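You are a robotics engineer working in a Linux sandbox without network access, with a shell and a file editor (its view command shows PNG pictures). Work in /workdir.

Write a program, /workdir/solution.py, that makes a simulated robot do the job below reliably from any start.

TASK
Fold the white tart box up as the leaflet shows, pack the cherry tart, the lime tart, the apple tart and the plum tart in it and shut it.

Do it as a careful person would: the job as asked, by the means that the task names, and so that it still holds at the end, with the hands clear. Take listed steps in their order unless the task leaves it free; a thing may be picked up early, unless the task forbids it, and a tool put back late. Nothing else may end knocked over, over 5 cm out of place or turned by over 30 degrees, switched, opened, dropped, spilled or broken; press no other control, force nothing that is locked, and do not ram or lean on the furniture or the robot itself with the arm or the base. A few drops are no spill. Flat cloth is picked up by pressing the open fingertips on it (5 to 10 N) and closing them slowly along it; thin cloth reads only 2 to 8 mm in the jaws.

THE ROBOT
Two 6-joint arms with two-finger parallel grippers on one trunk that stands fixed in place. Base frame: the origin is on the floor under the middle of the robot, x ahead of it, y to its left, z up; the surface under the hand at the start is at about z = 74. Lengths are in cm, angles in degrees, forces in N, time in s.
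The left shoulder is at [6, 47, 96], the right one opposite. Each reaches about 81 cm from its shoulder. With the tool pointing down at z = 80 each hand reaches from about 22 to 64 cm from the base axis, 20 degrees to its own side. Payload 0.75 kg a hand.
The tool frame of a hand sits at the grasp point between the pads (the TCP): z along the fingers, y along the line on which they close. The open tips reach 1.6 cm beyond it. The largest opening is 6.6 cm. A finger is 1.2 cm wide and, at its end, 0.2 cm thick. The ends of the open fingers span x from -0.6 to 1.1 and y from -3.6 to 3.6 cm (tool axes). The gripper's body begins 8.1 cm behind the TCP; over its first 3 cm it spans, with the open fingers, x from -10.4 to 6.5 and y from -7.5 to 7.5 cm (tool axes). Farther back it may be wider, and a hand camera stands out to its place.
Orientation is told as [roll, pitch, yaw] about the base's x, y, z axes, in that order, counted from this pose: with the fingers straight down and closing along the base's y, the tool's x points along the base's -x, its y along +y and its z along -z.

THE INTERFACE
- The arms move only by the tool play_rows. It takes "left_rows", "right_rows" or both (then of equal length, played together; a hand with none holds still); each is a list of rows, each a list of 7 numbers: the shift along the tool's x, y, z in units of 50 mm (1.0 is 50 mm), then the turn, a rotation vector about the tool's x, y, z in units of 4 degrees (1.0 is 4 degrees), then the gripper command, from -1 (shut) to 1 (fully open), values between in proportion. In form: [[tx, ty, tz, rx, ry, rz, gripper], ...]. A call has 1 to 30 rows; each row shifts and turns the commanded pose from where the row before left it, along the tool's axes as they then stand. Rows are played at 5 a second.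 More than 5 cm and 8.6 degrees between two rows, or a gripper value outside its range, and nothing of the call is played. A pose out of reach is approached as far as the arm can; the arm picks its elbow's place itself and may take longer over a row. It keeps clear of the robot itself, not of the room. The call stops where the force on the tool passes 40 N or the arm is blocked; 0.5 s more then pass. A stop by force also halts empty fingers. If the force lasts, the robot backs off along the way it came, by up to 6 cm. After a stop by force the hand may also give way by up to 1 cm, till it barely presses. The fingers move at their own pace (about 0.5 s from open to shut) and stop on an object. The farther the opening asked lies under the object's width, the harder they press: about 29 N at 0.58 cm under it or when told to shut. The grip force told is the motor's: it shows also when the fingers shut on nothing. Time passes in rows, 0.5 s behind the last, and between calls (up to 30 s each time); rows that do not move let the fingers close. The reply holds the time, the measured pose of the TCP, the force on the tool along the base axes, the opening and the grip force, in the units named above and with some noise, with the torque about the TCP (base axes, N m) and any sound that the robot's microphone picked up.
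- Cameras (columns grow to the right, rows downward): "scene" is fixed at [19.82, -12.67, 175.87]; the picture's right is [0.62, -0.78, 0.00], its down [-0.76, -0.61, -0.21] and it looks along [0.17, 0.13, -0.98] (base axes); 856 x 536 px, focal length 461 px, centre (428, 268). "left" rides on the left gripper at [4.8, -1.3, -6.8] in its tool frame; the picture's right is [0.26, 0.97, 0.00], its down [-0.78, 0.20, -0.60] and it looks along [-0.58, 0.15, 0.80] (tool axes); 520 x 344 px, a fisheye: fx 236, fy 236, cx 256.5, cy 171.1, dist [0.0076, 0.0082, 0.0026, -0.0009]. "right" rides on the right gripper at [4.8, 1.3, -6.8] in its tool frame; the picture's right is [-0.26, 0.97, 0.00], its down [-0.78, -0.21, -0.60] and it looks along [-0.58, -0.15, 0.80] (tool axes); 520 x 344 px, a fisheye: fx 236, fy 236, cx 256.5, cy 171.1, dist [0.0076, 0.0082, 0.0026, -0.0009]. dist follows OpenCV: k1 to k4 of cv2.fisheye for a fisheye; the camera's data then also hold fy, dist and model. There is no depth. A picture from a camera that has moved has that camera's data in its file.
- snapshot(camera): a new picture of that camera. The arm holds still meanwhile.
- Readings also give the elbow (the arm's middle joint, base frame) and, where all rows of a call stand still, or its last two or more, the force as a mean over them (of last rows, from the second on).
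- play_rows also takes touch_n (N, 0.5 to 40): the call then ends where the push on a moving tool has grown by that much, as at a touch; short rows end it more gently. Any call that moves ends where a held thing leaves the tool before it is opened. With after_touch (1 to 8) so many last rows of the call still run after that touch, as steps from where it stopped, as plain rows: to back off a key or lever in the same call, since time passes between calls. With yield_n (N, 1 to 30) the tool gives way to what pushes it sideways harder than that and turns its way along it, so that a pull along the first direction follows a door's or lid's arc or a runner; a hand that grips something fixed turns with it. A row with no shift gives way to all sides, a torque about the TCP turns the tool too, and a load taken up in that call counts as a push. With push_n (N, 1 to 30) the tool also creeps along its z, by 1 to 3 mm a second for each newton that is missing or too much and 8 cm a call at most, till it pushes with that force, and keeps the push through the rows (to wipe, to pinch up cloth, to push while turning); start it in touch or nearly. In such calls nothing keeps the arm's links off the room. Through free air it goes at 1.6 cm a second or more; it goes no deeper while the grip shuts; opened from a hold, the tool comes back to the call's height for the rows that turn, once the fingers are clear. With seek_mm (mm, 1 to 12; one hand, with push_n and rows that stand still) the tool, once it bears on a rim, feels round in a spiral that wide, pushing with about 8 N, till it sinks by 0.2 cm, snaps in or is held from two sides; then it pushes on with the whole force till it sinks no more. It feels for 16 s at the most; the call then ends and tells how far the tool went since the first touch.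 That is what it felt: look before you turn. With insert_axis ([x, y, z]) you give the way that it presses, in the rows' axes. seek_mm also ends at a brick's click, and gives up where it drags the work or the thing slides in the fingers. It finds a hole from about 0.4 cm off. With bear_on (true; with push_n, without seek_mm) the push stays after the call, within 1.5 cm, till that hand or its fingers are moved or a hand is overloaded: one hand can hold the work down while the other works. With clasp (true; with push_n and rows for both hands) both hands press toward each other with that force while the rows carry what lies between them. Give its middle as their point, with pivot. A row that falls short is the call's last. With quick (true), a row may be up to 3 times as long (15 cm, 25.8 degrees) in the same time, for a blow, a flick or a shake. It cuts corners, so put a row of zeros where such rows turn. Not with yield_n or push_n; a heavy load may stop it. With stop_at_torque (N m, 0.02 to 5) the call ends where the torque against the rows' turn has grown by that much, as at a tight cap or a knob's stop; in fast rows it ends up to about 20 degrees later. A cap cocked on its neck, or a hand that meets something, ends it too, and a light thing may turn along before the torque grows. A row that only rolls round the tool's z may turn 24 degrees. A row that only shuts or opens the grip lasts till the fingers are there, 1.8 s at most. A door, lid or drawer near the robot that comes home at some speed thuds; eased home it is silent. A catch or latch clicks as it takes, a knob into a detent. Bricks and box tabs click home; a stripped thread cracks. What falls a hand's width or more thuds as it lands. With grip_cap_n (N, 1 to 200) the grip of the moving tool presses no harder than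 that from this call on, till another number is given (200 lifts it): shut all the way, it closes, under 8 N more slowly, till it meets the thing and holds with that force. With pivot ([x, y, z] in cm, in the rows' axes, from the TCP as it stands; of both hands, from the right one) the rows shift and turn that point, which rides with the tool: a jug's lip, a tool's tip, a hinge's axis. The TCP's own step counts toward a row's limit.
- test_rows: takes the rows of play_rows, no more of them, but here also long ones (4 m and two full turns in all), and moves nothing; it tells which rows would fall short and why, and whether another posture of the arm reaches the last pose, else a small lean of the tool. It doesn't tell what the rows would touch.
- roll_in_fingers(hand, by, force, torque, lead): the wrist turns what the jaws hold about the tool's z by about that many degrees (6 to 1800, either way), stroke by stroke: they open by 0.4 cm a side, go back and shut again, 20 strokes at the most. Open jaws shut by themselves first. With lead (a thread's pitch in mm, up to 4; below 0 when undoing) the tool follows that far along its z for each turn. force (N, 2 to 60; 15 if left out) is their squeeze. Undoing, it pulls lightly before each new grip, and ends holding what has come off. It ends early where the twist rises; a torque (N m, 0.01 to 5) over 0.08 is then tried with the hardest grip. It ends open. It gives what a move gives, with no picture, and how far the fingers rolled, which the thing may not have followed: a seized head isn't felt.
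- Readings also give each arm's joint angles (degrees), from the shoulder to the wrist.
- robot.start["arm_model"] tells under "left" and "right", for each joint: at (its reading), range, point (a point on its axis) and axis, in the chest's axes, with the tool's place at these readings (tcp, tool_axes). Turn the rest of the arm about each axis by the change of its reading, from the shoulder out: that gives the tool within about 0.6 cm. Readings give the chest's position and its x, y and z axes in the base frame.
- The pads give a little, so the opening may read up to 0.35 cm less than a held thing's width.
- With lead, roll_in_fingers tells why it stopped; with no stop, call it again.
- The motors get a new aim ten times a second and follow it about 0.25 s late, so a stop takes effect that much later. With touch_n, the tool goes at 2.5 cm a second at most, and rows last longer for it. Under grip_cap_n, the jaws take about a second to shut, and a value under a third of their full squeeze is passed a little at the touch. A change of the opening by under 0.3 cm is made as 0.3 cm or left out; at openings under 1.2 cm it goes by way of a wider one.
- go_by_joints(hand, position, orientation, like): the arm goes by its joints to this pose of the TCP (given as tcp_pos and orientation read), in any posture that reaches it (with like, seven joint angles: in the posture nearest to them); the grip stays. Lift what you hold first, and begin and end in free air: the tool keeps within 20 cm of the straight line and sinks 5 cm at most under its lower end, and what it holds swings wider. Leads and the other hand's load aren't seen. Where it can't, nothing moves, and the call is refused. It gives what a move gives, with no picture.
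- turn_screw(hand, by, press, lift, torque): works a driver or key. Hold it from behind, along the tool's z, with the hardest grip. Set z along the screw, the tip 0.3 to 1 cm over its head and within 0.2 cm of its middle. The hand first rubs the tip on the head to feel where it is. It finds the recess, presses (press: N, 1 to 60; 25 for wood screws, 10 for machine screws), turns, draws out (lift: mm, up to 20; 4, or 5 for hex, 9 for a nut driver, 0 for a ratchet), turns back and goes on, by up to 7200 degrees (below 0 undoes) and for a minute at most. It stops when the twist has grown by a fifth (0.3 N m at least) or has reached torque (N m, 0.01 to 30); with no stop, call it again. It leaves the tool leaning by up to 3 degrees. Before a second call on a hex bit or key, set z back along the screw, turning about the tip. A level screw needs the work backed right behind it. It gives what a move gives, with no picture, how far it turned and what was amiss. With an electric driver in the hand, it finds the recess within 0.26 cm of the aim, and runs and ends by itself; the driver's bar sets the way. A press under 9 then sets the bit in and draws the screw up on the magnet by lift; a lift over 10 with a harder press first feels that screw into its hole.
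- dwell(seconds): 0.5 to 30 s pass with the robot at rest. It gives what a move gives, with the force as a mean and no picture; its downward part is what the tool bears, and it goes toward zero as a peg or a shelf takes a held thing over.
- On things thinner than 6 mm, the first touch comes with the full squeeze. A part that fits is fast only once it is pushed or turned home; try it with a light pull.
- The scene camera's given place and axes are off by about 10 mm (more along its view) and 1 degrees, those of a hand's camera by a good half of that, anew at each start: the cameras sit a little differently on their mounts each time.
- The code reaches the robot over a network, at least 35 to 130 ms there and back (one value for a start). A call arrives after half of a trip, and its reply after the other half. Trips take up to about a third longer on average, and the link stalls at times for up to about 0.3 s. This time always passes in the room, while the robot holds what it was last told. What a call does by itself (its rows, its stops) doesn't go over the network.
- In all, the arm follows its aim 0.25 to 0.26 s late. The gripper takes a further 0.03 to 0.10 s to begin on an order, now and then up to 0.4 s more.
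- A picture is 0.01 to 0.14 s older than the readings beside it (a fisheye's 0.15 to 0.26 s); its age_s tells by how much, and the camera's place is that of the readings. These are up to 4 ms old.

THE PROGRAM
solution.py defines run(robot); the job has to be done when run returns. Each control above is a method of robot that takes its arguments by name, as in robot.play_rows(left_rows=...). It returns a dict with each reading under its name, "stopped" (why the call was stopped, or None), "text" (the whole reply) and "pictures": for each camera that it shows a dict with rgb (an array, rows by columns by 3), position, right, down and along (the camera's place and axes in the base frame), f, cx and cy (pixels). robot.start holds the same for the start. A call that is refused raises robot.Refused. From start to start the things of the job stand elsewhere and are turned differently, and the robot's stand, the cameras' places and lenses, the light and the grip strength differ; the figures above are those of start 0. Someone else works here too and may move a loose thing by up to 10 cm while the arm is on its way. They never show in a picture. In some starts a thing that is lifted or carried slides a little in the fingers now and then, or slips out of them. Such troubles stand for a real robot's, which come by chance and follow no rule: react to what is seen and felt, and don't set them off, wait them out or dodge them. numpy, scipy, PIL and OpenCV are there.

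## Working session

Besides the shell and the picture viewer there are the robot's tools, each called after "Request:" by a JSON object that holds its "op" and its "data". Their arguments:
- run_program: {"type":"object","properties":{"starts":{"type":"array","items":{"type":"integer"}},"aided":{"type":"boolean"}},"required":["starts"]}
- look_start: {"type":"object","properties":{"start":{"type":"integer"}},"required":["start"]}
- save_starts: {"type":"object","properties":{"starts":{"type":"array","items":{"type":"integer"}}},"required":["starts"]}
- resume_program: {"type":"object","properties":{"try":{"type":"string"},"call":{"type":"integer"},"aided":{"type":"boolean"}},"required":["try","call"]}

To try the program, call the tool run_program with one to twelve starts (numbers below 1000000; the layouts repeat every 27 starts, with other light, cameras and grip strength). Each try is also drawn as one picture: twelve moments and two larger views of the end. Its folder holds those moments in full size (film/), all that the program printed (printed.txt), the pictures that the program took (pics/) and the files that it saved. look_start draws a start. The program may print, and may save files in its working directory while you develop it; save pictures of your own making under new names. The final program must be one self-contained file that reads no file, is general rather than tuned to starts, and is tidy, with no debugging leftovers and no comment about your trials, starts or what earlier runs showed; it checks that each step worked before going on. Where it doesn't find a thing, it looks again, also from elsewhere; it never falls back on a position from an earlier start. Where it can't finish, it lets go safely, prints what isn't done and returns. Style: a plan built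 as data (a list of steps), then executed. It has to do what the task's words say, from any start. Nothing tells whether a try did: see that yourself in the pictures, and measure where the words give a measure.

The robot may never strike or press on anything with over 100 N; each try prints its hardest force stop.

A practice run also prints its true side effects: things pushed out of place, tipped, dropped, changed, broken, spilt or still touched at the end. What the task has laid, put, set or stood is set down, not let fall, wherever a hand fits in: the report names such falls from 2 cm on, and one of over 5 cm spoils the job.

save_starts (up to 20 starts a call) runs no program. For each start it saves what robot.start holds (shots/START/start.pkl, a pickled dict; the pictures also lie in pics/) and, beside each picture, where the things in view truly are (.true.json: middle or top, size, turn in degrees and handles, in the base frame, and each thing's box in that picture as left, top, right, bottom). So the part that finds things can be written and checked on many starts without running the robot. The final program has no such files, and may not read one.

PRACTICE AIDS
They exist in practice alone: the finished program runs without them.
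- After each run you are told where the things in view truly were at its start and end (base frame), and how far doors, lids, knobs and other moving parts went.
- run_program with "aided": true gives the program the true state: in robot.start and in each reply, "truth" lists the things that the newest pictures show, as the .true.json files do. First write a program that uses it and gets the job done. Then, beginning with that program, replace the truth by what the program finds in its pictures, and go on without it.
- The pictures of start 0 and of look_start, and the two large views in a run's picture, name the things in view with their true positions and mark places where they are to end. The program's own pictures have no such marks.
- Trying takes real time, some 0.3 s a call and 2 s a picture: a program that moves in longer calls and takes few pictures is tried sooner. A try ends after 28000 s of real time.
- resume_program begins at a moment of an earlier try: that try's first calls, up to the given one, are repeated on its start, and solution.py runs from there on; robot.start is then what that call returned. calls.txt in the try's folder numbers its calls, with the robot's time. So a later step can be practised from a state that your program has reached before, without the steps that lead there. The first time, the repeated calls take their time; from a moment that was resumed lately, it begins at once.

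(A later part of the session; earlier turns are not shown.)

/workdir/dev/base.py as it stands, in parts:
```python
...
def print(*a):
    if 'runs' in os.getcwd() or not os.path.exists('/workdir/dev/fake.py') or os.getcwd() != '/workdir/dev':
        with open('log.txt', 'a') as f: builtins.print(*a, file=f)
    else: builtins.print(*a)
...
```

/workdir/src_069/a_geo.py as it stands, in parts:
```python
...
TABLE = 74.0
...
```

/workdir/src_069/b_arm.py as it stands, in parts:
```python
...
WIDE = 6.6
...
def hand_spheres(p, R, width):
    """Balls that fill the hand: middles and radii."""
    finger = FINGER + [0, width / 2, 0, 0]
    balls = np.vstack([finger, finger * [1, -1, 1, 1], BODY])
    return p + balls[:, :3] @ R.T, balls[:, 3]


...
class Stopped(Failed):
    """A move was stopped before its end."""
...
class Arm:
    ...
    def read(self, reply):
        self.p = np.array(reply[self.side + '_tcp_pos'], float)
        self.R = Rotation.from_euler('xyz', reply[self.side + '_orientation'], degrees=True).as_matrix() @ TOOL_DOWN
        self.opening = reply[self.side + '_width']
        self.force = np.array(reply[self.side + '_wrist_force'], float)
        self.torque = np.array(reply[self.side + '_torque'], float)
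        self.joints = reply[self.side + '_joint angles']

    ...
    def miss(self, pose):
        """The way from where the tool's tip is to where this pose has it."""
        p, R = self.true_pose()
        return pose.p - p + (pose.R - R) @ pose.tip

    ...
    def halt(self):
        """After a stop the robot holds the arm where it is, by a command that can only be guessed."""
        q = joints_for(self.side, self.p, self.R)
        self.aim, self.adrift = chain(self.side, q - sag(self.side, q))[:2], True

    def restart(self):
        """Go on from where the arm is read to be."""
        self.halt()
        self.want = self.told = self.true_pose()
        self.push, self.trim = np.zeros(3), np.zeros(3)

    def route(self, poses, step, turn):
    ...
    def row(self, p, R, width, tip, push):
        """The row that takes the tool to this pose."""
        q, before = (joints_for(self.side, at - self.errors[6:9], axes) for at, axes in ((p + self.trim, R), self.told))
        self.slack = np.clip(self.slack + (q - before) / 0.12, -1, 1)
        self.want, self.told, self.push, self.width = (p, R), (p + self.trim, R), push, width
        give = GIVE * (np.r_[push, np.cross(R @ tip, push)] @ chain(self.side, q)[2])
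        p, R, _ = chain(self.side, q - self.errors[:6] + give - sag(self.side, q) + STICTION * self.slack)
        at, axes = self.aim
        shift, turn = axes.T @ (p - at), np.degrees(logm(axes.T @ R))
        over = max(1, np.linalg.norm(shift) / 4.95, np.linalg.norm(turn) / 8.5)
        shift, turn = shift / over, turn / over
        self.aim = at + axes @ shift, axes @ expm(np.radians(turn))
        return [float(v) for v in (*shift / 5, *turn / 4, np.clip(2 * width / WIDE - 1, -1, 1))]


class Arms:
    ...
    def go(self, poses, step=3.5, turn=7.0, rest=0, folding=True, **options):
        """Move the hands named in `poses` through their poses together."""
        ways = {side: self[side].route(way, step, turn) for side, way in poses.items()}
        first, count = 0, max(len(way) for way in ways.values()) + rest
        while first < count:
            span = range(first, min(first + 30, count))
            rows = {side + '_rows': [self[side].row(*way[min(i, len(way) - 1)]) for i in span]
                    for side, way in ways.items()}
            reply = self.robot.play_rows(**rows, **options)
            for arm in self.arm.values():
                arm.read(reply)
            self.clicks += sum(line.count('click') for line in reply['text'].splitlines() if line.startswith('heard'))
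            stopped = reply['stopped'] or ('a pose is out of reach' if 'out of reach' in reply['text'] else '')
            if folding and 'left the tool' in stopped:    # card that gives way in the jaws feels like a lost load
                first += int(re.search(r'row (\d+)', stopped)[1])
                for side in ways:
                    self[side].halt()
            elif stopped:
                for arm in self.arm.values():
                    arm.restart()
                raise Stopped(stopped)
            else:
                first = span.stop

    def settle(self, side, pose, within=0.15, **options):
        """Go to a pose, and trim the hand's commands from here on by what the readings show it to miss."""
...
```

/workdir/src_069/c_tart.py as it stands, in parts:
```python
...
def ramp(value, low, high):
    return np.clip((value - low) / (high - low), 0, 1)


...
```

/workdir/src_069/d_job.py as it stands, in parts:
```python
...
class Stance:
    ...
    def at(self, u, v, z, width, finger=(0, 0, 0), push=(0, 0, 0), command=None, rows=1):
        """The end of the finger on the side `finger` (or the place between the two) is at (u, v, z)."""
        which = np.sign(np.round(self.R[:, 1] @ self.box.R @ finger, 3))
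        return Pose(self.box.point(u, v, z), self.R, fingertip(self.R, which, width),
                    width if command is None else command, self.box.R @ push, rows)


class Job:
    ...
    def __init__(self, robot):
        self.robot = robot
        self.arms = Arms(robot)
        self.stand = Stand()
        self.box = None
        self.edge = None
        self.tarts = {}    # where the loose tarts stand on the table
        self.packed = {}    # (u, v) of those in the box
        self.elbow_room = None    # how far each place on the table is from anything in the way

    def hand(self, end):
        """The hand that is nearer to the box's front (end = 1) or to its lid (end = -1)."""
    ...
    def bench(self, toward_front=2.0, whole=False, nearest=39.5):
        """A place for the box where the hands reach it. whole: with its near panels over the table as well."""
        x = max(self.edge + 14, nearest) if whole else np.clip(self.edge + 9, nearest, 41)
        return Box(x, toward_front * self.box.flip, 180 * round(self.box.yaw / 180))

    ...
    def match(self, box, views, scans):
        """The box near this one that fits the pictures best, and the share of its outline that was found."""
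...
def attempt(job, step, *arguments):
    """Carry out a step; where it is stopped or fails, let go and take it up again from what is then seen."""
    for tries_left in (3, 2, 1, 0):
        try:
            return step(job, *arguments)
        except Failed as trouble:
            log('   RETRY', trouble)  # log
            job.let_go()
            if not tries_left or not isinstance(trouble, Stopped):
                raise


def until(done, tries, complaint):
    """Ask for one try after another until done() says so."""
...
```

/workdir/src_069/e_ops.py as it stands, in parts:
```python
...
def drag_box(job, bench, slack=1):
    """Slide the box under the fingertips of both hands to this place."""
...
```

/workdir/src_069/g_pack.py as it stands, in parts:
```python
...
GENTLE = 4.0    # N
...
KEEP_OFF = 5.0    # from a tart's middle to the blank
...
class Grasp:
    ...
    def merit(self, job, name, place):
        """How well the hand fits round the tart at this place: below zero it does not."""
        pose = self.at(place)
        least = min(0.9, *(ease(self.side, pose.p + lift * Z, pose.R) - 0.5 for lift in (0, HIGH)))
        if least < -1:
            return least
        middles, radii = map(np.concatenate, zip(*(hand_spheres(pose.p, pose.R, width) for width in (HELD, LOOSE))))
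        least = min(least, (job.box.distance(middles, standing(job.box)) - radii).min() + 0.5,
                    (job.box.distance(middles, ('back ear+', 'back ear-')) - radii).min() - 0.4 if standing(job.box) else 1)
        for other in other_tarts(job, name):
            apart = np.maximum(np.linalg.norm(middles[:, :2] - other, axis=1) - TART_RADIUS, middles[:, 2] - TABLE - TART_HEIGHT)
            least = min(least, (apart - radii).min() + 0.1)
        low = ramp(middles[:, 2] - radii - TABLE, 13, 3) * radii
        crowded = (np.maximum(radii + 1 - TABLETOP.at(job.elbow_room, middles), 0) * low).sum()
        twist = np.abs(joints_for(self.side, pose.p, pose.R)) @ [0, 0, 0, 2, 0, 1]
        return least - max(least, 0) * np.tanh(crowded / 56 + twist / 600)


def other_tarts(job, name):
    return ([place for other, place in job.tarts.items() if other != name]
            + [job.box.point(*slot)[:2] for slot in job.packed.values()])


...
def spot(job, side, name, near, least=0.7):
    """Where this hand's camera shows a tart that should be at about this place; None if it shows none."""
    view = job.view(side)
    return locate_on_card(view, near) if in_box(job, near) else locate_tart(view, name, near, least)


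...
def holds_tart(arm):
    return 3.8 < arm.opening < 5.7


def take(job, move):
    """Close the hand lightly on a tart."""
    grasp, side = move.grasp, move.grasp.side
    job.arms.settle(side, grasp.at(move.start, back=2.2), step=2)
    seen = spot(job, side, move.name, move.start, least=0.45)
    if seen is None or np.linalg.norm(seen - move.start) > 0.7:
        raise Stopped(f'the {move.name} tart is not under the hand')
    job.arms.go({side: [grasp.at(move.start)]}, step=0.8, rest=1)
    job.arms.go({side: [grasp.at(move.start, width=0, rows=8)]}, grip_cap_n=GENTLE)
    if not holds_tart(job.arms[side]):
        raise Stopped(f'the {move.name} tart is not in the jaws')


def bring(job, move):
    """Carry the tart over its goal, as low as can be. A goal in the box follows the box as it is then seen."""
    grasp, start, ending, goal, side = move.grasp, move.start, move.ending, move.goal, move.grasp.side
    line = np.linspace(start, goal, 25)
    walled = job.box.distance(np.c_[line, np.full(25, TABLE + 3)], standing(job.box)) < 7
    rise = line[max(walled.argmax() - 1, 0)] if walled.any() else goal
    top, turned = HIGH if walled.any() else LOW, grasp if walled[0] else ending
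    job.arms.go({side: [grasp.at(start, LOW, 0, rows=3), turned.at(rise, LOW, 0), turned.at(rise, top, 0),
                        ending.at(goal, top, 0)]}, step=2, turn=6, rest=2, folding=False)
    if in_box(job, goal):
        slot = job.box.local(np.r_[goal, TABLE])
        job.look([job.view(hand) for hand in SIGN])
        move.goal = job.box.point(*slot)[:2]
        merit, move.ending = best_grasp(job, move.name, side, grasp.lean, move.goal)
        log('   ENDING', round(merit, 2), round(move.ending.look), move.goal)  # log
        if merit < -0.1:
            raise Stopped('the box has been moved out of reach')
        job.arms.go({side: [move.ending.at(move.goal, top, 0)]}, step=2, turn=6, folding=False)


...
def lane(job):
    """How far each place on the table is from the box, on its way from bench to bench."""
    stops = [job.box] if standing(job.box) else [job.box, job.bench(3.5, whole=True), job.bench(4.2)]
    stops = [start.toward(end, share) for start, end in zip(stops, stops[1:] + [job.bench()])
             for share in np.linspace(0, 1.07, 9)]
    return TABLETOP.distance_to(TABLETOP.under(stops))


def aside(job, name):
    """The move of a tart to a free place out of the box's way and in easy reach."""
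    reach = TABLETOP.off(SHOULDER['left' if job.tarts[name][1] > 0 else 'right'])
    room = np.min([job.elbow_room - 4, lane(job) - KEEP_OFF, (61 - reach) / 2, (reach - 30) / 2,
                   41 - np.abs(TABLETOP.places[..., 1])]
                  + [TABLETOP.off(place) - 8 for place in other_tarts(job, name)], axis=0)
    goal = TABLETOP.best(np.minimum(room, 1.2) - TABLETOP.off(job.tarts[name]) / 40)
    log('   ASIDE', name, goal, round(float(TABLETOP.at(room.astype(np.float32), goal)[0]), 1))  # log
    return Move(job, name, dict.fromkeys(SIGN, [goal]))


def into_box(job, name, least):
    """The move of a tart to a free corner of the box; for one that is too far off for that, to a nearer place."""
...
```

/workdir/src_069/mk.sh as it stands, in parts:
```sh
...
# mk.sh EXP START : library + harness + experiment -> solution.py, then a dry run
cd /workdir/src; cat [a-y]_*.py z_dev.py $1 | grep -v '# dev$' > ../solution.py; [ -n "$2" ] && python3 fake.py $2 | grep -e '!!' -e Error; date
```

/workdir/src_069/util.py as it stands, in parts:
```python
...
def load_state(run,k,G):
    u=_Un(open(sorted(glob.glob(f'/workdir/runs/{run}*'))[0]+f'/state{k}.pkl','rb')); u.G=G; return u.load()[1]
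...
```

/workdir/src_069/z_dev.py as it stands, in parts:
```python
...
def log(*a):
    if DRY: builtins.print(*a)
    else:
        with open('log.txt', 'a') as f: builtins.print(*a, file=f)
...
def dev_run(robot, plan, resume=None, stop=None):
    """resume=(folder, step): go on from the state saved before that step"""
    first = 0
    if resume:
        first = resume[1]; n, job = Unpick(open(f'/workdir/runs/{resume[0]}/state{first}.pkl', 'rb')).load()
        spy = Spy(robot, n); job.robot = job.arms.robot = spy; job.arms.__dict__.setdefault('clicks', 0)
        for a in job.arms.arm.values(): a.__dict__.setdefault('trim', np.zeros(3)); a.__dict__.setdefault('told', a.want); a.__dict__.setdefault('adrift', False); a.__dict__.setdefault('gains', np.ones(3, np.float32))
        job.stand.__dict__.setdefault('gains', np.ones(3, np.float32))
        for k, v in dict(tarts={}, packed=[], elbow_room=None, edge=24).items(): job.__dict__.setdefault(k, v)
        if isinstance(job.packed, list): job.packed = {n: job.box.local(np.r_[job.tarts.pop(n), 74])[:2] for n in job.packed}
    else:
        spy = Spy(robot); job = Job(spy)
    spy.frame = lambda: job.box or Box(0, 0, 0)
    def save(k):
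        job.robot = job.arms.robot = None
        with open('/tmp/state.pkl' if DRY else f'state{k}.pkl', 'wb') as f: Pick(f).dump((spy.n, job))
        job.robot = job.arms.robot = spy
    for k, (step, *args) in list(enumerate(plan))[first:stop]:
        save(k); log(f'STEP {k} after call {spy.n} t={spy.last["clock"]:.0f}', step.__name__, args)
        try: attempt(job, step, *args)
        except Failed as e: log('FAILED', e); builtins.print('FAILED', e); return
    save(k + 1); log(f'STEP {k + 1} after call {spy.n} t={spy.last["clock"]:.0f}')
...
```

```bash
cd /workdir/src; cat f_roll.py h_lid.py
```

```text
from e_ops import *  # dev


# ---------------------------------------------------------------- the front wall

LATCHED = {'front': 90, 'rim': 90, 'inner': 90}
UNLATCHED = [{'front': front, 'rim': rim, 'inner': inner}
             for front in range(0, 71, 10) for rim, inner in ((0, 28), (8, 45), (20, 60), (32, 72))]
SQUARE = {'side+': 89, 'side-': 89, 'front ear+': 90, 'front ear-': 90}
LIGHT_PINCH = 5    # N: holds the inner wall in, yet lets it slide down
RIDGE = 5.6    # the rim's height while the tabs stand on their slots


def astride(job, v, z, lean, width, push=(0, 0, 0), finger=-1, **more):
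    """The front hand, closing across the front wall, with its inner (-1) or outer (1) fingertip at (v, z)."""
    return Stance(job.box, 0, -90, lean).at(3.4, v, z, width, (0, finger, 0), push, **more)


def raise_front(job):
    """Push the front wall upright, ending with the jaws open about it and the inner wall."""
    side, fold = job.hand(1), job.box.fold

    def lifting(radius, angle, lean, width, finger):
        return astride(job, 8.15 + radius * cos(angle), 0.15 + radius * sin(angle), lean, width,
                       (0, -2.5 * sin(angle), 2.5 * cos(angle)), finger)

    if fold['front'] < 25:
        job.travel(**{side: astride(job, 22, 6, 40, 0.1)})
        way = [astride(job, v, z, 40, 0.1) for v, z in ((20.3, 2.4), (19.1, 0.9), (17.6, 0.9))]
        way += [lifting(8.7, angle, lean, width, -1) for angle, lean, width in
                ((12, 40, 0.1), (25, 42, 0.1), (40, 45, 2), (55, 45, 4), (70, 45, 5), (85, 45, 5), (100, 45, 5))]
    else:
        way = [lifting(4.2, angle, 42, WIDE, 1) for angle in np.linspace(fold['front'] - 18, 75, 5)]
        job.travel(**{side: Pose(way[0].p, way[0].R, (0, 0, 6), WIDE)})
    job.arms.go({side: way}, step=1.2, grip_cap_n=200)
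    job.view(OTHER[side])  # log


def roll_over(job):
    """Turn the inner wall down over the ears, and pinch it to the front wall."""
    side = job.hand(1)

    def rolling(v, z, lean, outside, push):
        return astride(job, v, z, lean, (outside - v) / cos(lean), push)

    way = [rolling(5.2, 8.1, 43, 9.1, (0, -2, -3))] if job.box.fold['front'] < 25 else []
    job.arms.go({side: way + [rolling(4.4, 6.8, 35, 9.0, (0, -1, -4)), rolling(4.1, 5.4, 22, 8.9, (0, 0, -4))]}, step=1)
    job.view(OTHER[side])  # log
    job.arms.go({side: [rolling(4.4, 3.6, 10, 8.75, (0, 1, -4)), rolling(5.2, 2.5, 3, 8.55, (0, 1, -5))]}, step=0.6, rest=1)
    job.view(OTHER[side])  # log
    for _ in range(6):
        z = max(job.tip(side)[2] - 2, 1.3)
        width = job.arms[side].opening
        job.arms.go({side: [astride(job, 6, z + 0.5, 0, 2.4, (0, 0, -5), command=min(width, 2.4), rows=2),
                            astride(job, 7.3, z, 0, 1.0, (0, 0, -6), command=0, rows=8)][width < 2.6:]})
        job.view(OTHER[side])  # log
        if job.arms[side].opening < 1.1:
            return
        width = job.arms[side].opening + 0.6
        job.arms.go({side: [astride(job, 8.5 - width, max(job.tip(side)[2] - 0.8, 2), 0, width, rows=3)]}, rest=1)
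    raise Stopped('the inner wall would not go down over the ears')


def press_rim(job):
    """While the front hand lightly pinches the wall, press on its rim with the other till both tabs have clicked."""
    front, side, stance, clicks = job.hand(1), job.hand(-1), Stance(job.box, 120, 30, 35), job.arms.clicks

    def pinch(force):
        job.arms.go({front: [astride(job, 7.3, 1.5, 0, 1.0, (0, 0, -2), command=0, rows=5)]}, grip_cap_n=force)

    pinch(LIGHT_PINCH)
    job.arms.go({side: [raised(Pose(*job.arms[side].want, (0, 0, 0)), TABLE + 8), stance.at(-5, -5, 9, 0),
                        stance.at(-6.5, 3, 9, 0), stance.at(-5.3, 7.6, 7.5, 0)]}, rest=1)
    v = job.tip(front)[1] - 0.25
    for _ in range(3):
        job.arms.settle(side, stance.at(-5.3, v, RIDGE + 1, 0), step=1)
        job.arms.go({side: [stance.at(-5.3, v, RIDGE, 0, rows=3), stance.at(-5.3, v, RIDGE, 0, push=-3 * Z, rows=2)]}, rest=1)
        for force in (10, 17, 23, 28):
            job.arms.go({side: [stance.at(-5.3, v, RIDGE, 0, push=-force * Z, rows=4)]}, rest=1)
            job.view(side)  # log
            _, reached, z = job.tip(side)
            if z < RIDGE - 0.6 or force > 20 and job.arms.clicks >= clicks + 2:
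                break
        job.arms.go({side: [stance.at(-5.3, reached, z, 0, rows=3), stance.at(-5.3, reached, RIDGE + 1.5, 0)]}, step=1)
        if job.arms.clicks >= clicks + 2:
            break
        if z < RIDGE - 0.6:
            v += 0.45 * np.sign(v - reached)
        pinch(30)
        pinch(LIGHT_PINCH - 1)
    job.arms.go({side: [stance.at(-6, 6, 9, 0), stance.at(-5, -4, 12, 0)],
                 front: [astride(job, 6.5, 1.8, 0, 2.7, rows=5), astride(job, 6.5, 9, 0, 2.7)]},
                step=2, rest=2, grip_cap_n=200)


def pinning(job, v, z, down=0.0):
    """The front hand, with the back of a finger on the rim."""
    return Stance(job.box, 0, -90, 55).at(1.5, v, z, 0.1, push=-down * Z, rows=2)


def roll_front(job):
    """Fold the front wall up and its inner wall down over the ears, until the tabs hold."""
    def standing_up():
        job.survey([UNLATCHED + [LATCHED]])
        return job.box.fold['rim'] > 65

    for _ in until(standing_up, 4, 'the front wall would not latch'):
        if job.box.fold['front'] < 5:
            drag_box(job, job.bench(nearest=41))
        job.park(job.hand(1))
        hold(job, -1, 5.5, 30)
        raise_front(job)
        roll_over(job)
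        press_rim(job)
    job.box = job.box.but(LATCHED | SQUARE)
    for force in (18, 26):
        if job.arms.clicks < 2:
            job.travel(**{job.hand(1): pinning(job, 6.8, 8)})
            job.arms.go({job.hand(1): [pinning(job, 6.8, 5.5), *[pinning(job, 6.8, 5.3, force)] * 3,
                                       pinning(job, 6.8, 5.6), pinning(job, 8, 9)]}, step=2)
from g_pack import *  # dev


# ---------------------------------------------------------------- the lid

TUCK = 112
LID_REACH = 20.35    # from the back wall's crease to the flap's, with both flat
SHUT = {'back': 89, 'lid': 92, 'flap': 87}


def lid_folds(job):
    """Folds of the back wall, the lid and its flap to try."""
    flap = np.clip(job.box.fold['flap'], 45, 60)
    open_ones = [{'back': back, 'lid': lid, 'flap': flap} for back in range(0, 91, 10)
                 for lid in range(-36, min(back + 25, 73), 12) if lid >= -back - 4 and (lid >= 0 or back < 60)]
    return open_ones + [{'back': 85, 'lid': lid, 'flap': flap} for lid, flap in ((77, 92), (84, 92), (84, 40), (90, 10))] + [SHUT]


def lid_angle(box):
    """How far the lid's end has come round the back wall's crease."""
    R, t = box.frames['lid']
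    _, v, z = box.local(R @ [0, -28.5, 0] + t)
    return np.degrees(np.arctan2(z, -8.15 - v))


def pin_rim(job, other):
    """Pin the box by its rim, and bring the back hand to the pose `other`."""
    front = job.hand(1)
    job.travel(**{front: pinning(job, 6.8, 8), OTHER[front]: other})
    job.arms.go({front: [pinning(job, 6.8, 5.4), pinning(job, 6.8, 5.2, 14)]}, step=2, rest=1)


def raise_lid(job):
    """Swing the lid up by a wing, so that it stays high enough for a finger to get under it."""
    front, back = job.hand(1), job.hand(-1)
    start, top, end = np.array([[job.box.fold['back'], job.box.fold['lid']], [78, 4], [28, 0]])

    def on_wing(folds, width, out=0.0):
        wall, lid, depth = folds[0], sum(folds), 2.0 + out
        return Stance(job.box, 90, 90, max(44 - lid, -25)).at(
            -7.65, -8.15 - 5.1 * cos(wall) - 9.5 * cos(lid) + depth * sin(lid),
            CARD / 2 + 5.1 * sin(wall) + 9.5 * sin(lid) + depth * cos(lid), width)

    pin_rim(job, on_wing(start, 3, 5))
    job.arms.go({back: [on_wing(start, 3)]}, step=2, rest=1)
    job.arms.go({back: [on_wing(start, 0)] * 5 + [on_wing(folds, 0) for folds in np.linspace(start, top, 17)]},
                rest=2, grip_cap_n=14)
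    job.view(front)  # log
    job.arms.go({back: [on_wing(folds, 0) for folds in np.linspace(top, end, 8)] + [on_wing(end, 2.5)] * 3
                 + [on_wing(end, 2.5, 4)]})
    job.view(front)  # log
    job.arms.go({front: [pinning(job, 6.8, 5.6), pinning(job, 8, 9)]}, step=2)
    job.box = job.box.but({'back': 25, 'lid': 0})


def pusher(job, v, z, lean, width, push=(0, 0, 0), u=-1.5):
    """The back hand, with its upper fingertip at (v, z)."""
    return Stance(job.box, 0, 90, lean).at(u, v, z, width, (0, 1, 0), push)


def closing(job, angle, behind=0.0, above=0.0):
    """The back hand with one finger behind the back wall and the other on the lid, which is folded by this angle."""
    return pusher(job, -8.3 + 6.1 * sin(angle) - behind, WALL + 6.1 * cos(angle) + above, min(93 - angle, 60), 6.4,
                  (0, 1.5 * cos(angle), -1.5 * sin(angle)))


def swing_lid(job):
    """Push the back wall upright and the lid most of the way over, while the front hand pins the box."""
    back, start = job.hand(-1), lid_angle(job.box)

    def lifting(radius, angle, along, lean, width):
        return pusher(job, -8.15 - radius * cos(angle), CARD / 2 + radius * sin(angle), lean, width,
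                      (0, along * sin(angle), along * cos(angle)))

    def under_edge(angle, lean, off=0.0):
        slope = lean - 18
        return pusher(job, -8.15 - LID_REACH * cos(angle) + 3.5 * sin(slope) - off,
                      LID_REACH * sin(angle) - 3.5 * cos(slope) + 0.6 * off, lean, 0.1, u=-5.5)

    if start < 42:
        way = [under_edge(start, 32, 3), under_edge(start, 45, 0.9), under_edge(start + 3, 47), under_edge((start + 49) / 2, 48),
               under_edge(46, 48), lifting(17, 52, 1.5, 48, 3)]
    else:
        way = [lifting(17, min(start - 15, 55), 0, 48, 3)]
    way += [lifting(15, 65, 2, 52, 6.4), lifting(13, 78, 2, 56, 6.4)] + [closing(job, angle) for angle in (0, 15, 30)]
    pin_rim(job, Pose(way[0].p, way[0].R, (0, 0, 2), way[0].width))
    job.arms.go({back: way}, step=1.5, grip_cap_n=200)
    job.view(OTHER[back])  # log
    job.arms.go({back: [closing(job, angle) for angle in (38, 46, 54, 61)]}, step=1)
    job.view(OTHER[back])  # log
    job.arms.go({OTHER[back]: [pinning(job, 6.8, 5.9), pinning(job, 12, 7.5), pinning(job, 13, 13)]}, step=2)


def cover_lid(job, angle):
    """Bring the back hand onto a lid that is nearly down."""
    back = job.hand(-1)
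    job.travel(**{back: closing(job, angle, 2, 4), OTHER[back]: pinning(job, 13, 13)})
    job.arms.go({back: [closing(job, angle, 2), closing(job, angle)]}, step=1, grip_cap_n=200)


def tuck_flap(job, start):
    """Pinch the flap in toward the lid, which is folded by `start`, and lead it down behind the front wall."""
    front, back, flap = job.hand(1), job.hand(-1), min(job.box.fold['flap'], 90)

    def tucking(angle, fold, inward=0.0, above=0.0):
        def on_lid(s, out):
            return np.array([-8.15 + s * sin(angle) - out * cos(angle) - inward, 5.25 + s * cos(angle) + out * sin(angle) + above])
        upper = on_lid(np.interp(fold, (70, 110), (14.3, 13.7)), CARD / 2)
        lower = on_lid(15.25 + 2.5 * cos(fold) + CARD / 2 * sin(fold), CARD / 2 * cos(fold) - 2.5 * sin(fold))
        across = lower - upper
        lean = np.degrees(np.arctan2(-across[1], across[0]))
        return Stance(job.box, 0, -90, lean).at(1.5, *lower, np.linalg.norm(across), (0, 1, 0),
                                                (0, -1.5 * (inward > 0), -1.0 * (above == 0)))

    job.arms.go({front: [tucking(start, flap, above=4.5)]}, step=2, rest=2)
    job.view(front)  # log
    job.arms.go({front: [tucking(start - 2, flap, above=1), tucking(start, flap)]}, step=1)
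    job.view(back)  # log
    job.arms.go({front: [tucking(start, *both) for both in np.linspace((flap, 0), (TUCK, 0.5), 5)[1:]]}, step=0.5)
    for inward in (0.5, 1.0, 1.5):
        job.arms.settle(front, tucking(max(start, 69), TUCK, inward), within=0.25, step=0.5)
        job.view(back)  # log
        tucked = tucking(78, TUCK - 4, inward)
        job.arms.go({front: [tucking(max(start, 73), TUCK, inward), tucked],
                     back: [closing(job, max(start - 4, 66)), closing(job, 72)]}, step=0.5, rest=1)
        job.view(back)  # log
        went_in = job.arms[front].miss(tucked)[2] > -0.7
        job.arms.go({back: [closing(job, 80 if went_in else 62)]}, step=0.5)
        if went_in:
            break
    job.arms.go({front: [Pose(tucked.p, tucked.R, (0, 0, 2)), Pose(tucked.p, tucked.R, (0, 0, 6))]}, step=1)
    job.arms[front].trim = np.zeros(3)
    job.view(front)  # log
    return went_in


def press_lid(job):
    """Press the lid home, its flap being in."""
    front, back = job.hand(1), job.hand(-1)

    def pressing(z, down=0.0):
        return Stance(job.box, 0, -90, 28).at(1.5, 6.0, z, 0.1, push=-down * Z, rows=3)

    job.arms.go({back: [closing(job, 85), closing(job, 90), closing(job, 90)]}, step=0.3)
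    job.view(front)  # log
    job.arms.go({front: [pressing(9.5), pressing(6.5), pressing(5.2, 4)]}, step=1)
    job.view(back)  # log
    job.arms.go({front: [pressing(5.6), pressing(12)]}, step=2)


def shut_lid(job):
    """Bring the lid over and tuck its flap in, until it stays shut."""
    def shut():
        job.travel(**{job.hand(1): Stance(job.box, -90, -90, 25).at(-2, 17, 13, WIDE),
                      job.hand(-1): Stance(job.box, 50, 50, 10).at(-11, -24, 19, WIDE)})
        job.look([job.view(side) for side in SIGN], [lid_folds(job)])
        return job.box.fold['back'] + job.box.fold['lid'] > 174 and job.box.fold['flap'] > 65

    for _ in until(shut, 6, 'the lid would not stay shut'):
        over = job.box.fold['back'] + job.box.fold['lid'] - 90
        if lid_angle(job.box) < 12:
            drag_box(job, job.bench(2.8))
            raise_lid(job)
            continue
        if over < 60:
            swing_lid(job)
        else:
            cover_lid(job, min(over, 72))
        if tuck_flap(job, np.clip(over, 66, 74)):
            press_lid(job)
        job.arms.go({job.hand(-1): [pusher(job, -3, 8, 8, 6.4), pusher(job, -4.5, 12, 10, 6.4)]}, step=2, rest=2)
        job.view(job.hand(-1))  # log
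```

```bash
cd /workdir/src; python3 - <<'E'
import re
def sub(f,a,b,n=1):
    s=open(f).read(); assert s.count(a)>=1,(f,a); open(f,'w').write(s.replace(a,b) if n==0 else s.replace(a,b,n))
sub('b_arm.py','''        self.push, self.trim = np.zeros(3), np.zeros(3)
''','''        self.tip, self.push, self.trim = np.zeros((3, 3))
''')
sub('b_arm.py','''        self.want, self.told, self.push, self.width = (p, R), (p + self.trim, R), push, width
''','''        self.want, self.told, self.width, self.tip, self.push = (p, R), (p + self.trim, R), width, tip, push
''')
sub('b_arm.py','''                for side in ways:
                    self[side].halt()
''','''                for side, arm in self.arm.items():
                    arm.halt()
                    if arm.push.any():    # a stop also takes the push off a hand that holds the box down
                        ways.setdefault(side, [(*arm.want, arm.width, arm.tip, arm.push)])
''')
sub('e_ops.py','''    drag_box(job, job.bench(nearest=41))
    for _ in until(turned_in, 4, 'the ears would not stay in'):
        job.park''','''    for _ in until(turned_in, 5, 'the ears would not stay in'):
        drag_box(job, job.bench(nearest=41))
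        job.park''')
sub('d_job.py','''    for tries_left in (3, 2, 1, 0):''','''    for tries_left in range(5, -1, -1):''')
sub('d_job.py','''        self.elbow_room = None    # how far each place on the table is from anything in the way
''','''        self.elbow_room = None    # how far each place on the table is from anything in the way
        self.missed = []    # poses of a hand in which it failed to take a tart
''')
sub('z_dev.py','''dict(tarts={}, packed=[],''','''dict(tarts={}, missed=[], packed=[],''')
sub('z_dev.py','''a.__dict__.setdefault('trim', np.zeros(3));''','''a.__dict__.setdefault('trim', np.zeros(3)); a.__dict__.setdefault('tip', np.zeros(3));''')
sub('g_pack.py','''        low = ramp(middles[:, 2] - radii - TABLE, 13, 3) * radii
''','''        low = ramp(middles[:, 2] - radii - TABLE, 13, 3) * ramp(middles[:, 0] - job.edge, 3, 8) * radii
''')
sub('g_pack.py','''        return least - max(least, 0) * np.tanh(crowded / 56 + twist / 600)
''','''        tried = sum(ramp(hand_shift(pose, missed), 7, 2) for missed in job.missed)
        return least - max(least, 0) * np.tanh(crowded / 56 + twist / 600) - max(crowded - 15, 0) / 40 - tried
''')
sub('g_pack.py','''def other_tarts(job, name):''','''def hand_shift(one, two):
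    """How far the parts of a hand move at most from one pose to another."""
    return np.linalg.norm(hand_spheres(one.p, one.R, WIDE)[0] - hand_spheres(two.p, two.R, WIDE)[0], axis=1).max()


def other_tarts(job, name):''')
sub('g_pack.py','''    grasp, side = move.grasp, move.grasp.side
    job.arms.settle(side, grasp.at(move.start, back=2.2), step=2)
    seen = spot(job, side, move.name, move.start, least=0.45)
    if seen is None or np.linalg.norm(seen - move.start) > 0.7:
        raise Stopped(f'the {move.name} tart is not under the hand')
    job.arms.go({side: [grasp.at(move.start)]}, step=0.8, rest=1)
    job.arms.go({side: [grasp.at(move.start, width=0, rows=8)]}, grip_cap_n=GENTLE)
    if not holds_tart(job.arms[side]):
        raise Stopped(f'the {move.name} tart is not in the jaws')
''','''    grasp, side, arm = move.grasp, move.grasp.side, job.arms[move.grasp.side]
    above, about = grasp.at(move.start, back=2.2), grasp.at(move.start)
    job.missed.append(about)
    job.arms.settle(side, above, step=2)
    if arm.miss(above)[2] < -1:
        raise Stopped(f'something holds the hand off the {move.name} tart')
    seen = spot(job, side, move.name, move.start, least=0.45)
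    if seen is None or np.linalg.norm(seen - move.start) > 0.7:
        job.missed.pop()
        raise Stopped(f'the {move.name} tart is not under the hand')
    job.arms.go({side: [about]}, step=0.8, rest=1)
    if arm.miss(about)[2] < -1:
        raise Stopped(f'something holds the hand off the {move.name} tart')
    job.arms.go({side: [grasp.at(move.start, width=0, rows=8)]}, grip_cap_n=GENTLE)
    if not holds_tart(arm):
        raise Stopped(f'the {move.name} tart is not in the jaws')
    job.missed.pop()
''')
sub('g_pack.py','''    room = np.min([job.elbow_room - 4, lane(job) - KEEP_OFF,''','''    room = np.min([job.elbow_room - 4, (job.elbow_room - 4) / 3, lane(job) - KEEP_OFF,''')
E
cat > t47.py <<'E'
import re,glob,sys,time
import g_pack
from g_pack import *
from util import *
G=vars(g_pack)
for run in sorted(glob.glob('/workdir/runs/069_*')):
    name=run.split('/')[-1]
    L=open(run+'/log.txt').read().split('\n'); step=None; seen=set()
    for l in L:
        m=re.match(r'STEP (\d+)',l)
        if m: step=int(m[1])
        m=re.match(r'   TART (\w+) (\w+) lean (\d+) looks (-?\d+) (-?\d+) merit (\S+) \[(.*?)\] \[(.*?)\] -> \[(.*?)\]',l)
        if not m or (step,m[1]) in seen: continue
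        seen.add((step,m[1]))
        place=np.array(m[7].split(),float)
        if abs(place[1])<31 and step>2: continue
        job=load_state(name,step,G); job.missed=[]
        g_pack.log=lambda *a:None
        mv=aside(job,m[1]) if step==2 else into_box(job,m[1],0.22)
        print(name[4:],step,m[1],place,'old',m[3],m[4],m[6],np.array(m[9].split(),float),'new',mv.grasp.lean,round(mv.grasp.look),round(mv.merit,2),mv.goal)
E
python3 t47.py
```

```text
start10 2 lime [ 35.75 -34.75] old 0 26 0.8 [ 37.  -37.5] new 0 26 0.85 [ 36.   -36.75]
start10 10 cherry [32.5 33.5] old 0 -31 0.84 [36.41  5.58] new 0 -30 0.84 [38.12  6.63]
start10 11 lime [ 36.86 -37.65] old 0 29 0.77 [36.29 -1.2 ] new 0 29 0.77 [36.29 -1.2 ]
start10 13 plum [ 55.5  -37.25] old 5 16 0.33 [42.2  -1.04] new 5 16 0.33 [42.2  -1.04]
start11 2 cherry [39.75 26.75] old 0 -31 0.88 [39.75 29.5 ] new 0 -31 0.89 [45.75 29.75]
start11 2 lime [ 37.5  -30.25] old 0 29 0.87 [ 37.5 -37. ] new 0 29 0.9 [ 38.5 -37. ]
start11 11 lime [ 37.73 -37.13] old 0 30 0.69 [37.75 -1.37] new 0 15 0.73 [37.75 -1.37]
start11 13 plum [ 58.25 -39.75] old 5 2 0.28 [43.85 -1.29] new 5 2 0.28 [43.85 -1.29]
start13 2 lime [ 40.5 -31. ] old 0 31 0.79 [ 40.5 -37. ] new 0 31 0.88 [ 56.25 -34.5 ]
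start13 2 plum [ 50.75 -27.  ] old 0 31 0.88 [ 56.25 -29.25] new 0 31 0.88 [ 56.25 -29.25]
start13 10 cherry [36.25 32.5 ] old 0 -31 0.84 [37.52  5.2 ] new 0 -31 0.84 [37.52  5.2 ]
start13 11 lime [ 40.46 -36.87] old 0 29 0.73 [37.56 -1.51] new 0 29 0.73 [37.56 -1.51]
start15 2 cherry [39.5  33.25] old 0 -25 0.81 [46. 37.] new 0 -25 0.89 [49.25 36.25]
start15 10 cherry [46.23 36.85] old 0 -16 0.71 [37.9   1.28] new 0 -16 0.75 [37.9   1.28]
start15 11 lime [ 40.5  -38.25] old 0 14 0.81 [37.94 -4.97] new 0 14 0.84 [37.94 -4.97]
start15 13 plum [ 53.25 -34.75] old 0 12 0.84 [42.96 -5.63] new 0 12 0.84 [42.96 -5.63]
start18 2 plum [ 35.75 -33.  ] old 0 32 0.9 [ 46.5 -37. ] new 0 32 0.9 [ 46.5 -37. ]
start18 11 lime [ 38. -41.] old 0 12 0.77 [37.3  -0.95] new 0 12 0.77 [37.3  -0.95]
start18 13 plum [ 46.76 -36.7 ] old 5 13 0.28 [43.52 -1.17] new 5 13 0.28 [43.52 -1.17]
start20 2 lime [ 43.25 -32.25] old 0 25 0.78 [ 43.25 -37.  ] new 0 25 0.82 [ 43.25 -36.5 ]
start20 11 lime [ 43.64 -36.92] old 0 16 0.79 [ 43.75 -37.  ] new 0 16 0.32 [38.08 -1.61]
start20 13 plum [ 63.75 -37.25] old 5 -15 0.28 [44.34 -1.56] new 5 -15 0.28 [44.34 -1.56]
start22 2 plum [ 36.5 -30. ] old 0 35 0.82 [ 43.75 -37.  ] new 0 35 0.89 [ 54.5  -34.25]
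start22 10 cherry [40.5 32. ] old 0 -30 0.78 [36.41  5.22] new 0 -29 0.84 [38.25  5.24]
start22 11 lime [ 34.75 -39.  ] old 0 30 0.7 [36.4  -1.41] new 0 75 0.79 [36.4  -1.41]
start22 13 plum [ 43.99 -36.92] old 5 16 0.29 [42.73 -1.4 ] new 5 16 0.29 [42.73 -1.4 ]
start23 2 lime [ 42.75 -34.75] old 0 30 0.77 [ 41.25 -37.25] new 0 30 0.83 [ 40.5 -36.5]
start23 10 cherry [47.   33.25] old 0 -14 0.81 [37.25  5.17] new 0 -14 0.85 [37.25  5.17]
start23 11 lime [ 41.15 -37.16] old 0 16 0.79 [37.42 -1.49] new 0 16 0.82 [37.42 -1.49]
start23 13 plum [ 69.5  -32.25] old 25 17 0.85 [ 63.  -33.5] new 25 17 0.85 [ 63.  -33.5]
start25 2 cherry [36.25 24.5 ] old 0 -43 0.9 [37.75 29.75] new 0 -43 0.9 [37.75 29.75]
start25 2 lime [ 34.75 -34.75] old 0 32 0.72 [ 36.25 -37.5 ] new 0 32 0.81 [ 35.5  -36.75]
start25 2 plum [ 51.   -39.25] old 20 -73 0.51 [ 63.75 -38.5 ] new 25 -73 0.55 [ 63.75 -38.5 ]
start25 11 lime [ 36.46 -37.26] old 0 15 0.65 [37.85 -2.01] new 0 30 0.65 [37.85 -2.01]
start25 13 plum [ 63.89 -38.57] old 5 0 0.31 [43.9  -1.79] new 25 -30 0.84 [ 58.75 -34.5 ]
start3 2 lime [ 47.5 -29.5] old 0 16 0.84 [ 49. -36.] new 0 16 0.86 [ 49.  -35.5]
start3 10 cherry [39.   33.75] old 0 -61 0.84 [37.68  5.34] new 0 -61 0.84 [37.68  5.34]
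start3 11 lime [ 48.9  -35.74] old 0 14 0.71 [37.62 -1.23] new 0 14 0.71 [37.62 -1.23]
start5 2 cherry [35.5  22.25] old 0 -24 0.9 [42.5  29.75] new 0 -39 0.9 [44.25 29.75]
start5 11 lime [ 37.75 -38.5 ] old 0 43 0.69 [38.04 -1.02] new 0 13 0.71 [38.04 -1.02]
start5 13 plum [ 57.75 -39.5 ] old 0 -31 0.77 [ 57.75 -39.5 ] new 0 -31 0.83 [ 55.5  -38.75]
start9 2 apple [50.25 30.25] old 0 -28 0.85 [51.75 33.  ] new 0 -28 0.89 [54.5  31.25]
start9 10 cherry [39.25 32.75] old 0 -30 0.84 [37.74  5.84] new 0 -30 0.84 [37.74  5.84]
start9 11 lime [ 37. -37.] old 0 30 0.83 [37.69 -1.09] new 0 30 0.83 [37.69 -1.09]
start9 12 apple [51.57 33.31] old 0 -14 0.7 [43.9   6.07] new 0 -14 0.7 [43.9   6.07]
start9 13 plum [ 64.25 -35.  ] old 5 16 0.31 [43.27 -0.76] new 5 16 0.31 [43.27 -0.76]
```

```bash
cd /workdir/src; python3 - <<'E'
def sub(f,a,b,n=1):
    s=open(f).read(); assert s.count(a)>=1,(f,a); open(f,'w').write(s.replace(a,b) if n==0 else s.replace(a,b,n))
s=open('g_pack.py').read()
i=s.index('def take(job, move):'); j=s.index('def bring(job, move):')
s=s[:i]+'''def take(job, move):
    """Close the hand lightly on a tart."""
    grasp, side, arm = move.grasp, move.grasp.side, job.arms[move.grasp.side]
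    above, about = grasp.at(move.start, back=2.2), grasp.at(move.start)
    job.arms.settle(side, above, step=2)
    if arm.miss(above)[2] > -1:
        seen = spot(job, side, move.name, move.start, least=0.45)
        if seen is None or np.linalg.norm(seen - move.start) > 0.7:
            raise Stopped(f'the {move.name} tart is not under the hand')
        job.arms.go({side: [about]}, step=0.8, rest=1)
    if arm.miss(about)[2] > -1:
        job.arms.go({side: [grasp.at(move.start, width=0, rows=8)]}, grip_cap_n=GENTLE)
    if not holds_tart(arm):
        job.missed.append(about)
        raise Stopped(f'the {move.name} tart is not in the jaws')


'''+s[j:]
open('g_pack.py','w').write(s)
E
cat c_see.py; ls ../pics ../dev | head -40
```

```text
from b_arm import *  # dev


# ---------------------------------------------------------------- seeing the box

CUT_WORTH = 25    # so many pixels of white are worth one pixel's length of a cut edge
WHITE = np.array([1, 0.98, 0.9])
SHOW = 0  # dev


class Stand:
    """The stand of the scene camera, which sits a little off its given place."""

    def __init__(self):
        self.errors = np.zeros(6)
        self.spread = np.diag(np.r_[[1.3] * 3, [1.2] * 3] ** 2)
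        self.gains = np.ones(3, np.float32)

    @staticmethod
    def camera_pose(camera, p, R, errors):
        return camera[0] + errors[:3], expm(np.radians(errors[3:])) @ camera[1]


class View(Camera):
    """A picture sorted into white card and brown wood, seen from where its carrier really holds the camera.

    `own` is what is left for this picture alone: a shift, a turn and the pixels by which white spills over.
    """

    OWN_DOUBT = np.r_[[0.06] * 3, [0.002] * 3, 0.5]

    def __init__(self, picture, carrier):
        super().__init__(picture)
        self.carrier = carrier
        self.sort()
        self.read = (self.at, self.R), getattr(carrier, 'p', None), getattr(carrier, 'R', None)
        self.place(carrier.errors, np.zeros(7))
        nudged = [carrier.camera_pose(*self.read, carrier.errors + 0.01 * e) for e in np.eye(len(carrier.errors))]
        self.by_errors = np.array([np.r_[at - self.at, logm(R @ self.R.T)] for at, R in nudged]).T / 0.01

    def sort(self):
        self.smooth = rgb = cv2.GaussianBlur(np.minimum(self.rgb * self.carrier.gains, 255), (0, 0), 0.7)
        red, self.blue = rgb[..., 0], np.ascontiguousarray(rgb[..., 2])
        ratio = (self.blue + 2) / (red + 2)
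        plain = np.abs(rgb[..., 1] - (red + self.blue) / 2) < 0.12 * red + 6
        self.card = np.clip((ratio - 0.55) / 0.15, 0, 1) * np.clip((self.blue - 45) / 25, 0, 1) * plain
        self.wood = np.clip((0.6 - ratio) / 0.12, 0, 1) * np.clip((red - 35) / 25, 0, 1)
        filled = cv2.morphologyEx(self.blue, cv2.MORPH_CLOSE, np.ones((9, 9)))
        on_card = cv2.morphologyEx(self.card, cv2.MORPH_CLOSE, np.ones((9, 9)))
        self.cut = cv2.GaussianBlur(np.clip(((filled - self.blue) / (filled + 10) - 0.1) / 0.3, 0, 1) * on_card, (0, 0), 1.5)

    def place(self, errors, own):
        at, R = self.carrier.camera_pose(*self.read, errors)
        self.own, self.at, self.R = own, at + own[:3], expm(own[3:6]) @ R

    def outline(self, box):
        """Points of the box at which white should end in this picture, their pixels, normals and panels."""
        frames = box.frames
        points, outward, owner = [], [], []
        for index, (name, slab) in enumerate(SLABS.items()):
            R, t = frames[name]
            face = CARD if (self.at - t) @ R[:, 2] > CARD / 2 else 0.0
            points.append((slab.points + face * Z) @ R.T + t)
            outward.append(np.c_[slab.outward @ R.T, np.cross(slab.outward, Z) @ R.T])
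            owner += [index] * len(slab.points)
        points, outward, owner = np.vstack(points), np.vstack(outward), np.array(owner)
        pixels = self.project(points)
        tangent = self.project(points + 0.05 * outward[:, 3:]) - pixels
        normals = tangent[:, ::-1] * [1, -1] / (np.linalg.norm(tangent, axis=1, keepdims=True) + 1e-9)
        away = self.project(points + 0.05 * outward[:, :3]) - pixels
        normals *= np.sign((normals * away).sum(axis=1, keepdims=True))
        keep = ((pixels > 4) & (pixels < np.array(self.blue.shape[::-1]) - 5)).all(axis=1)
        points, pixels, normals, owner = points[keep], pixels[keep], normals[keep], owner[keep]
        probes = self.rays(np.vstack([pixels + k * normals for k in (-0.05, -2, 0.5, 2)]))
        depth, white = (a.reshape(4, -1) for a in box.trace(self.at, probes))
        seen = np.abs(depth[0] - np.linalg.norm(points - self.at, axis=1)) < 0.5
        keep = seen & white[1] & ~white[2] & ~white[3]
        return points[keep], pixels[keep], normals[keep], owner[keep]

    def along_cuts(self, box, names):
        """The length, in pixels, over which dark lines on white lie where these panels show their cut edges."""
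        points, along = [], []
        for name in names:
            (R, t), slab = box.frames[name], SLABS[name]
            places = (slab.points[slab.cut] + CARD / 2 * Z) @ R.T + t
            outward = slab.outward[slab.cut] @ R.T
            shown = ((self.at - places) * outward).sum(axis=1) > 0
            points.append(places[shown])
            along.append(np.cross(outward[shown], R[:, 2]))
        points, along = np.vstack(points), np.vstack(along)
        if not len(points):
            return 0.0
        pixels, reach = self.project(points), np.linalg.norm(points - self.at, axis=1)
        seen = box.trace(self.at, (points - self.at) / reach[:, None])[0] > reach - 0.3
        return (sample(self.cut, [pixels])[0] * seen) @ np.linalg.norm(self.project(points + 0.5 * along) - pixels, axis=1)

    def find_edges(self, pixels, normals, reach):
        """How many pixels out along each normal white gives way to brown, and how clearly."""
        steps = np.arange(-reach - 3, reach + 8)
        lines = pixels[:, None] + steps[:, None] * normals[:, None]
        blue, card, wood = (sample(image, lines) for image in (self.blue, self.card, self.wood))
        n = 2 * reach + 1
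        drop = blue[:, :-2] - blue[:, 2:]
        brown = np.max([wood[:, k:k + n] for k in range(4, 10)], axis=0)
        clear = np.clip(drop[:, 2:2 + n] / (blue[:, 1:1 + n] + 20), 0, 1) * card[:, 1:1 + n] * brown
        peak = (drop[:, 2:2 + n] >= drop[:, 1:1 + n]) & (drop[:, 2:2 + n] >= drop[:, 3:3 + n])
        best = (clear * peak * np.exp(-(steps[3:3 + n] / reach) ** 2)).argmax(axis=1)
        rows = np.arange(len(best))
        a, b, c = (drop[rows, best + k] for k in (1, 2, 3))
        offset = best - reach + np.clip((a - c) / (2 * (a - 2 * b + c) - 1e-6), -0.5, 0.5)
        return offset, (clear * peak)[rows, best] > 0.15


def balance(box, views):
    """Take the colour cast out of each camera, by the white of the flat blank."""
    points = [box.point(u, v) for u in range(-4, 5) for v in range(-24, 11)]
    for carrier in {view.carrier for view in views}:
        own = [view for view in views if view.carrier is carrier]
        colours = np.vstack([sample(view.smooth, [view.project(points)])[0] for view in own])
        colours = colours[(colours.min(axis=1) > 70) & (colours.max(axis=1) < 248)]
        if len(colours) > 80:
            carrier.gains *= np.clip(WHITE / np.median(colours / colours[:, :1], axis=0), 0.8, 1.6)
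        for view in own:
            view.sort()


def fit(box, views, doubt, reaches=(30, 20, 14, 9, 6, 4, 3, 3), learn=False):
    """The box that lays its outline best on the pictures, and the share of that outline that was found.

    doubt: how far 'place' (cm), 'yaw' and each named crease (degrees) may be from what `box` says.
    With learn, a good fit also teaches the arms and the stand their errors.
    """
    names = [name for name in CREASES if doubt.get(name)]
    moved = np.array([[name in carried_by(panel) for name in names] for panel in PANELS], float)
    carriers = list(dict.fromkeys(view.carrier for view in views))
    means = ([np.r_[box.x, box.y, box.yaw, [box.fold[name] for name in names]]]
             + [carrier.errors for carrier in carriers] + [np.zeros(7) for _ in views])
    spreads = ([np.diag(np.r_[doubt['place'], doubt['place'], doubt['yaw'], [doubt[name] for name in names]] ** 2.0)]
               + [carrier.spread for carrier in carriers] + [np.diag(View.OWN_DOUBT ** 2) for _ in views])
    ends = np.cumsum([len(mean) for mean in means])
    part = {key: slice(end - len(mean), end) for key, mean, end in zip(['box'] + carriers + views, means, ends)}
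    start, firmness = np.concatenate(means), np.linalg.inv(block_diag(*spreads))
    state = start
    for reach in reaches:
        H, g = firmness.copy(), firmness @ (start - state)
        frames, found, expected = box.frames, 0, 0
        for view in views:
            view.place(state[part[view.carrier]], state[part[view]])
            points, pixels, normals, owner = view.outline(box)
            if len(points) < 5:
                continue
            offset, clear = view.find_edges(pixels, normals, reach if view.fisheye else max(reach // 2, 3))
            offset -= view.own[6]
            slope = np.stack([((view.project(points + 0.01 * e) - pixels) * normals).sum(axis=1) / 0.01
                              for e in (X, Y, Z)], axis=1)
            J = np.zeros((len(points), len(state)))
            J[:, :2] = slope[:, :2]
            J[:, 2] = np.radians(np.cross(points - box.point(0, 0), slope)[:, 2])
            for j, name in enumerate(names):
                (R, t), (_, crease, way, _) = frames[name], PANELS[name]
                lever = points - (R @ [*crease, CARD / 2] + t)
                J[:, 3 + j] = np.radians(np.cross(lever @ R, slope @ R) @ np.cross([*way, 0], Z)) * moved[owner, j]
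            by_camera = np.c_[-slope, -np.cross(points - view.at, slope)]
            J[:, part[view]] = np.c_[by_camera, np.ones(len(points))]
            J[:, part[view.carrier]] = by_camera @ view.by_errors
            scale = reach / 4 if view.fisheye else max(reach / 8, 0.6)
            weight = clear / (1 + (offset / scale) ** 2) / (2 * scale) ** 2
            H += J.T @ (J * weight[:, None])
            g += J.T @ (offset * weight)
            bare = (sample(view.card + view.wood, [pixels - 3 * normals, pixels + 3 * normals]) > 0.5).all(axis=0)
            found += (bare & clear & (np.abs(offset) < 2)).sum()
            expected += bare.sum()
        state = state + np.linalg.solve(H, g)
        box = Box(*state[:3], box.fold | dict(zip(names, state[3:])))
    share, spread = found / max(expected, 40), np.linalg.inv(H)
    for view in views:
        view.place(state[part[view.carrier]], state[part[view]])
    if learn and share > 0.6:
        for carrier in carriers:
            carrier.errors, carrier.spread = state[part[carrier]], spread[part[carrier], part[carrier]]
    return box, share


def search(box, views, turns, within):
    """The place on the table, and the one of these yaws, at which the box's shape matches the pictures best."""
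    cell, half = 0.5, 36
    ticks = np.arange(-half, half + cell, cell)
    wide = np.arange(-half - within, half + within + cell, cell)

    def ground(steps):
        x, y = np.meshgrid(box.x + steps, box.y + steps, indexing='ij')
        return np.stack([x, y, np.full_like(x, TABLE)], axis=-1)

    seen = {view: sample(view.card - view.wood, view.project(ground(wide))) for view in views}
    best = (-np.inf, box)
    for yaw in turns:
        turned, score = Box(box.x, box.y, yaw, box.fold), 0
        for view in views:
            white = turned.trace(view.at, (ground(ticks) - view.at).reshape(-1, 3))[1]
            shape = white.reshape(len(ticks), -1).astype(np.float32)
            ring = cv2.dilate(shape, np.ones((9, 9))) - shape
            score += cv2.matchTemplate(seen[view], shape - ring, cv2.TM_CCORR)
        i, j = np.unravel_index(score.argmax(), score.shape)
        if score[i, j] > best[0]:
            best = score[i, j], Box(box.x - within + i * cell, box.y - within + j * cell, yaw, box.fold)
    return best[1]


def sweep(name, *span):
    """Folds of one crease to try."""
    return [{name: angle} for angle in range(*span)]


def scan(box, views, folds, edge):
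    """The box with the one of these folds that matches the pictures best. edge: where the table begins."""
    moving = [panel for panel in PANELS if set(folds[0]) & set(carried_by(panel))]
    trials = [box.but(fold) for fold in folds]
    scores = np.zeros(len(trials))
    corners = np.vstack([SLABS[panel].points[::4] @ R.T + t for trial in trials[::3] + trials[-1:]
                         for panel, (R, t) in trial.frames.items() if panel in moving])
    for view in views:
        pixels = view.project(corners)
        low = np.maximum(pixels.min(axis=0) - 6, 0)
        high = np.minimum(pixels.max(axis=0) + 6, np.array(view.blue.shape[::-1]) - 1)
        if (high - low).min() < 4:
            continue
        pitch = max(np.sqrt(np.prod(high - low) / 5000), 1)
        pixels = np.stack(np.meshgrid(*(np.arange(a, b, pitch) for a, b in zip(low, high))), axis=-1)
        ahead = view.on_level(pixels, TABLE)[..., 0]
        evidence = (sample(view.card, pixels) * ((ahead > edge + 1) & (ahead < 62)) - sample(view.wood, pixels)).ravel()
        rays = view.rays(pixels).reshape(-1, 3)
        rest_depth, rest_white = box.trace(view.at, rays, [panel for panel in PANELS if panel not in moving])
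        for k, trial in enumerate(trials):
            depth, white = trial.trace(view.at, rays, moving)
            scores[k] += evidence[np.where(depth < rest_depth, white, rest_white)].sum() * pitch ** 2
            scores[k] += CUT_WORTH * view.along_cuts(trial, moving)
    if SHOW: print(np.round(scores - scores.min()).astype(int))  # dev
    return trials[scores.argmax()]
../dev:
avg.png
base.py
bot.py
bot0.py
e1.py
e10.py
e11.py
e12.py
e13.py
e14.py
e15.py
e16.py
e17.py
e18.py
e2.py
e3.py
e4.py
e5.py
e6.py
e7.py
e8.py
e9.py
fake.py
kin.py
log.pkl
mk.sh
mont.py
ortho.py
shape.py
state.pkl
tartfeat.pkl
tipcal.py

../pics:
```

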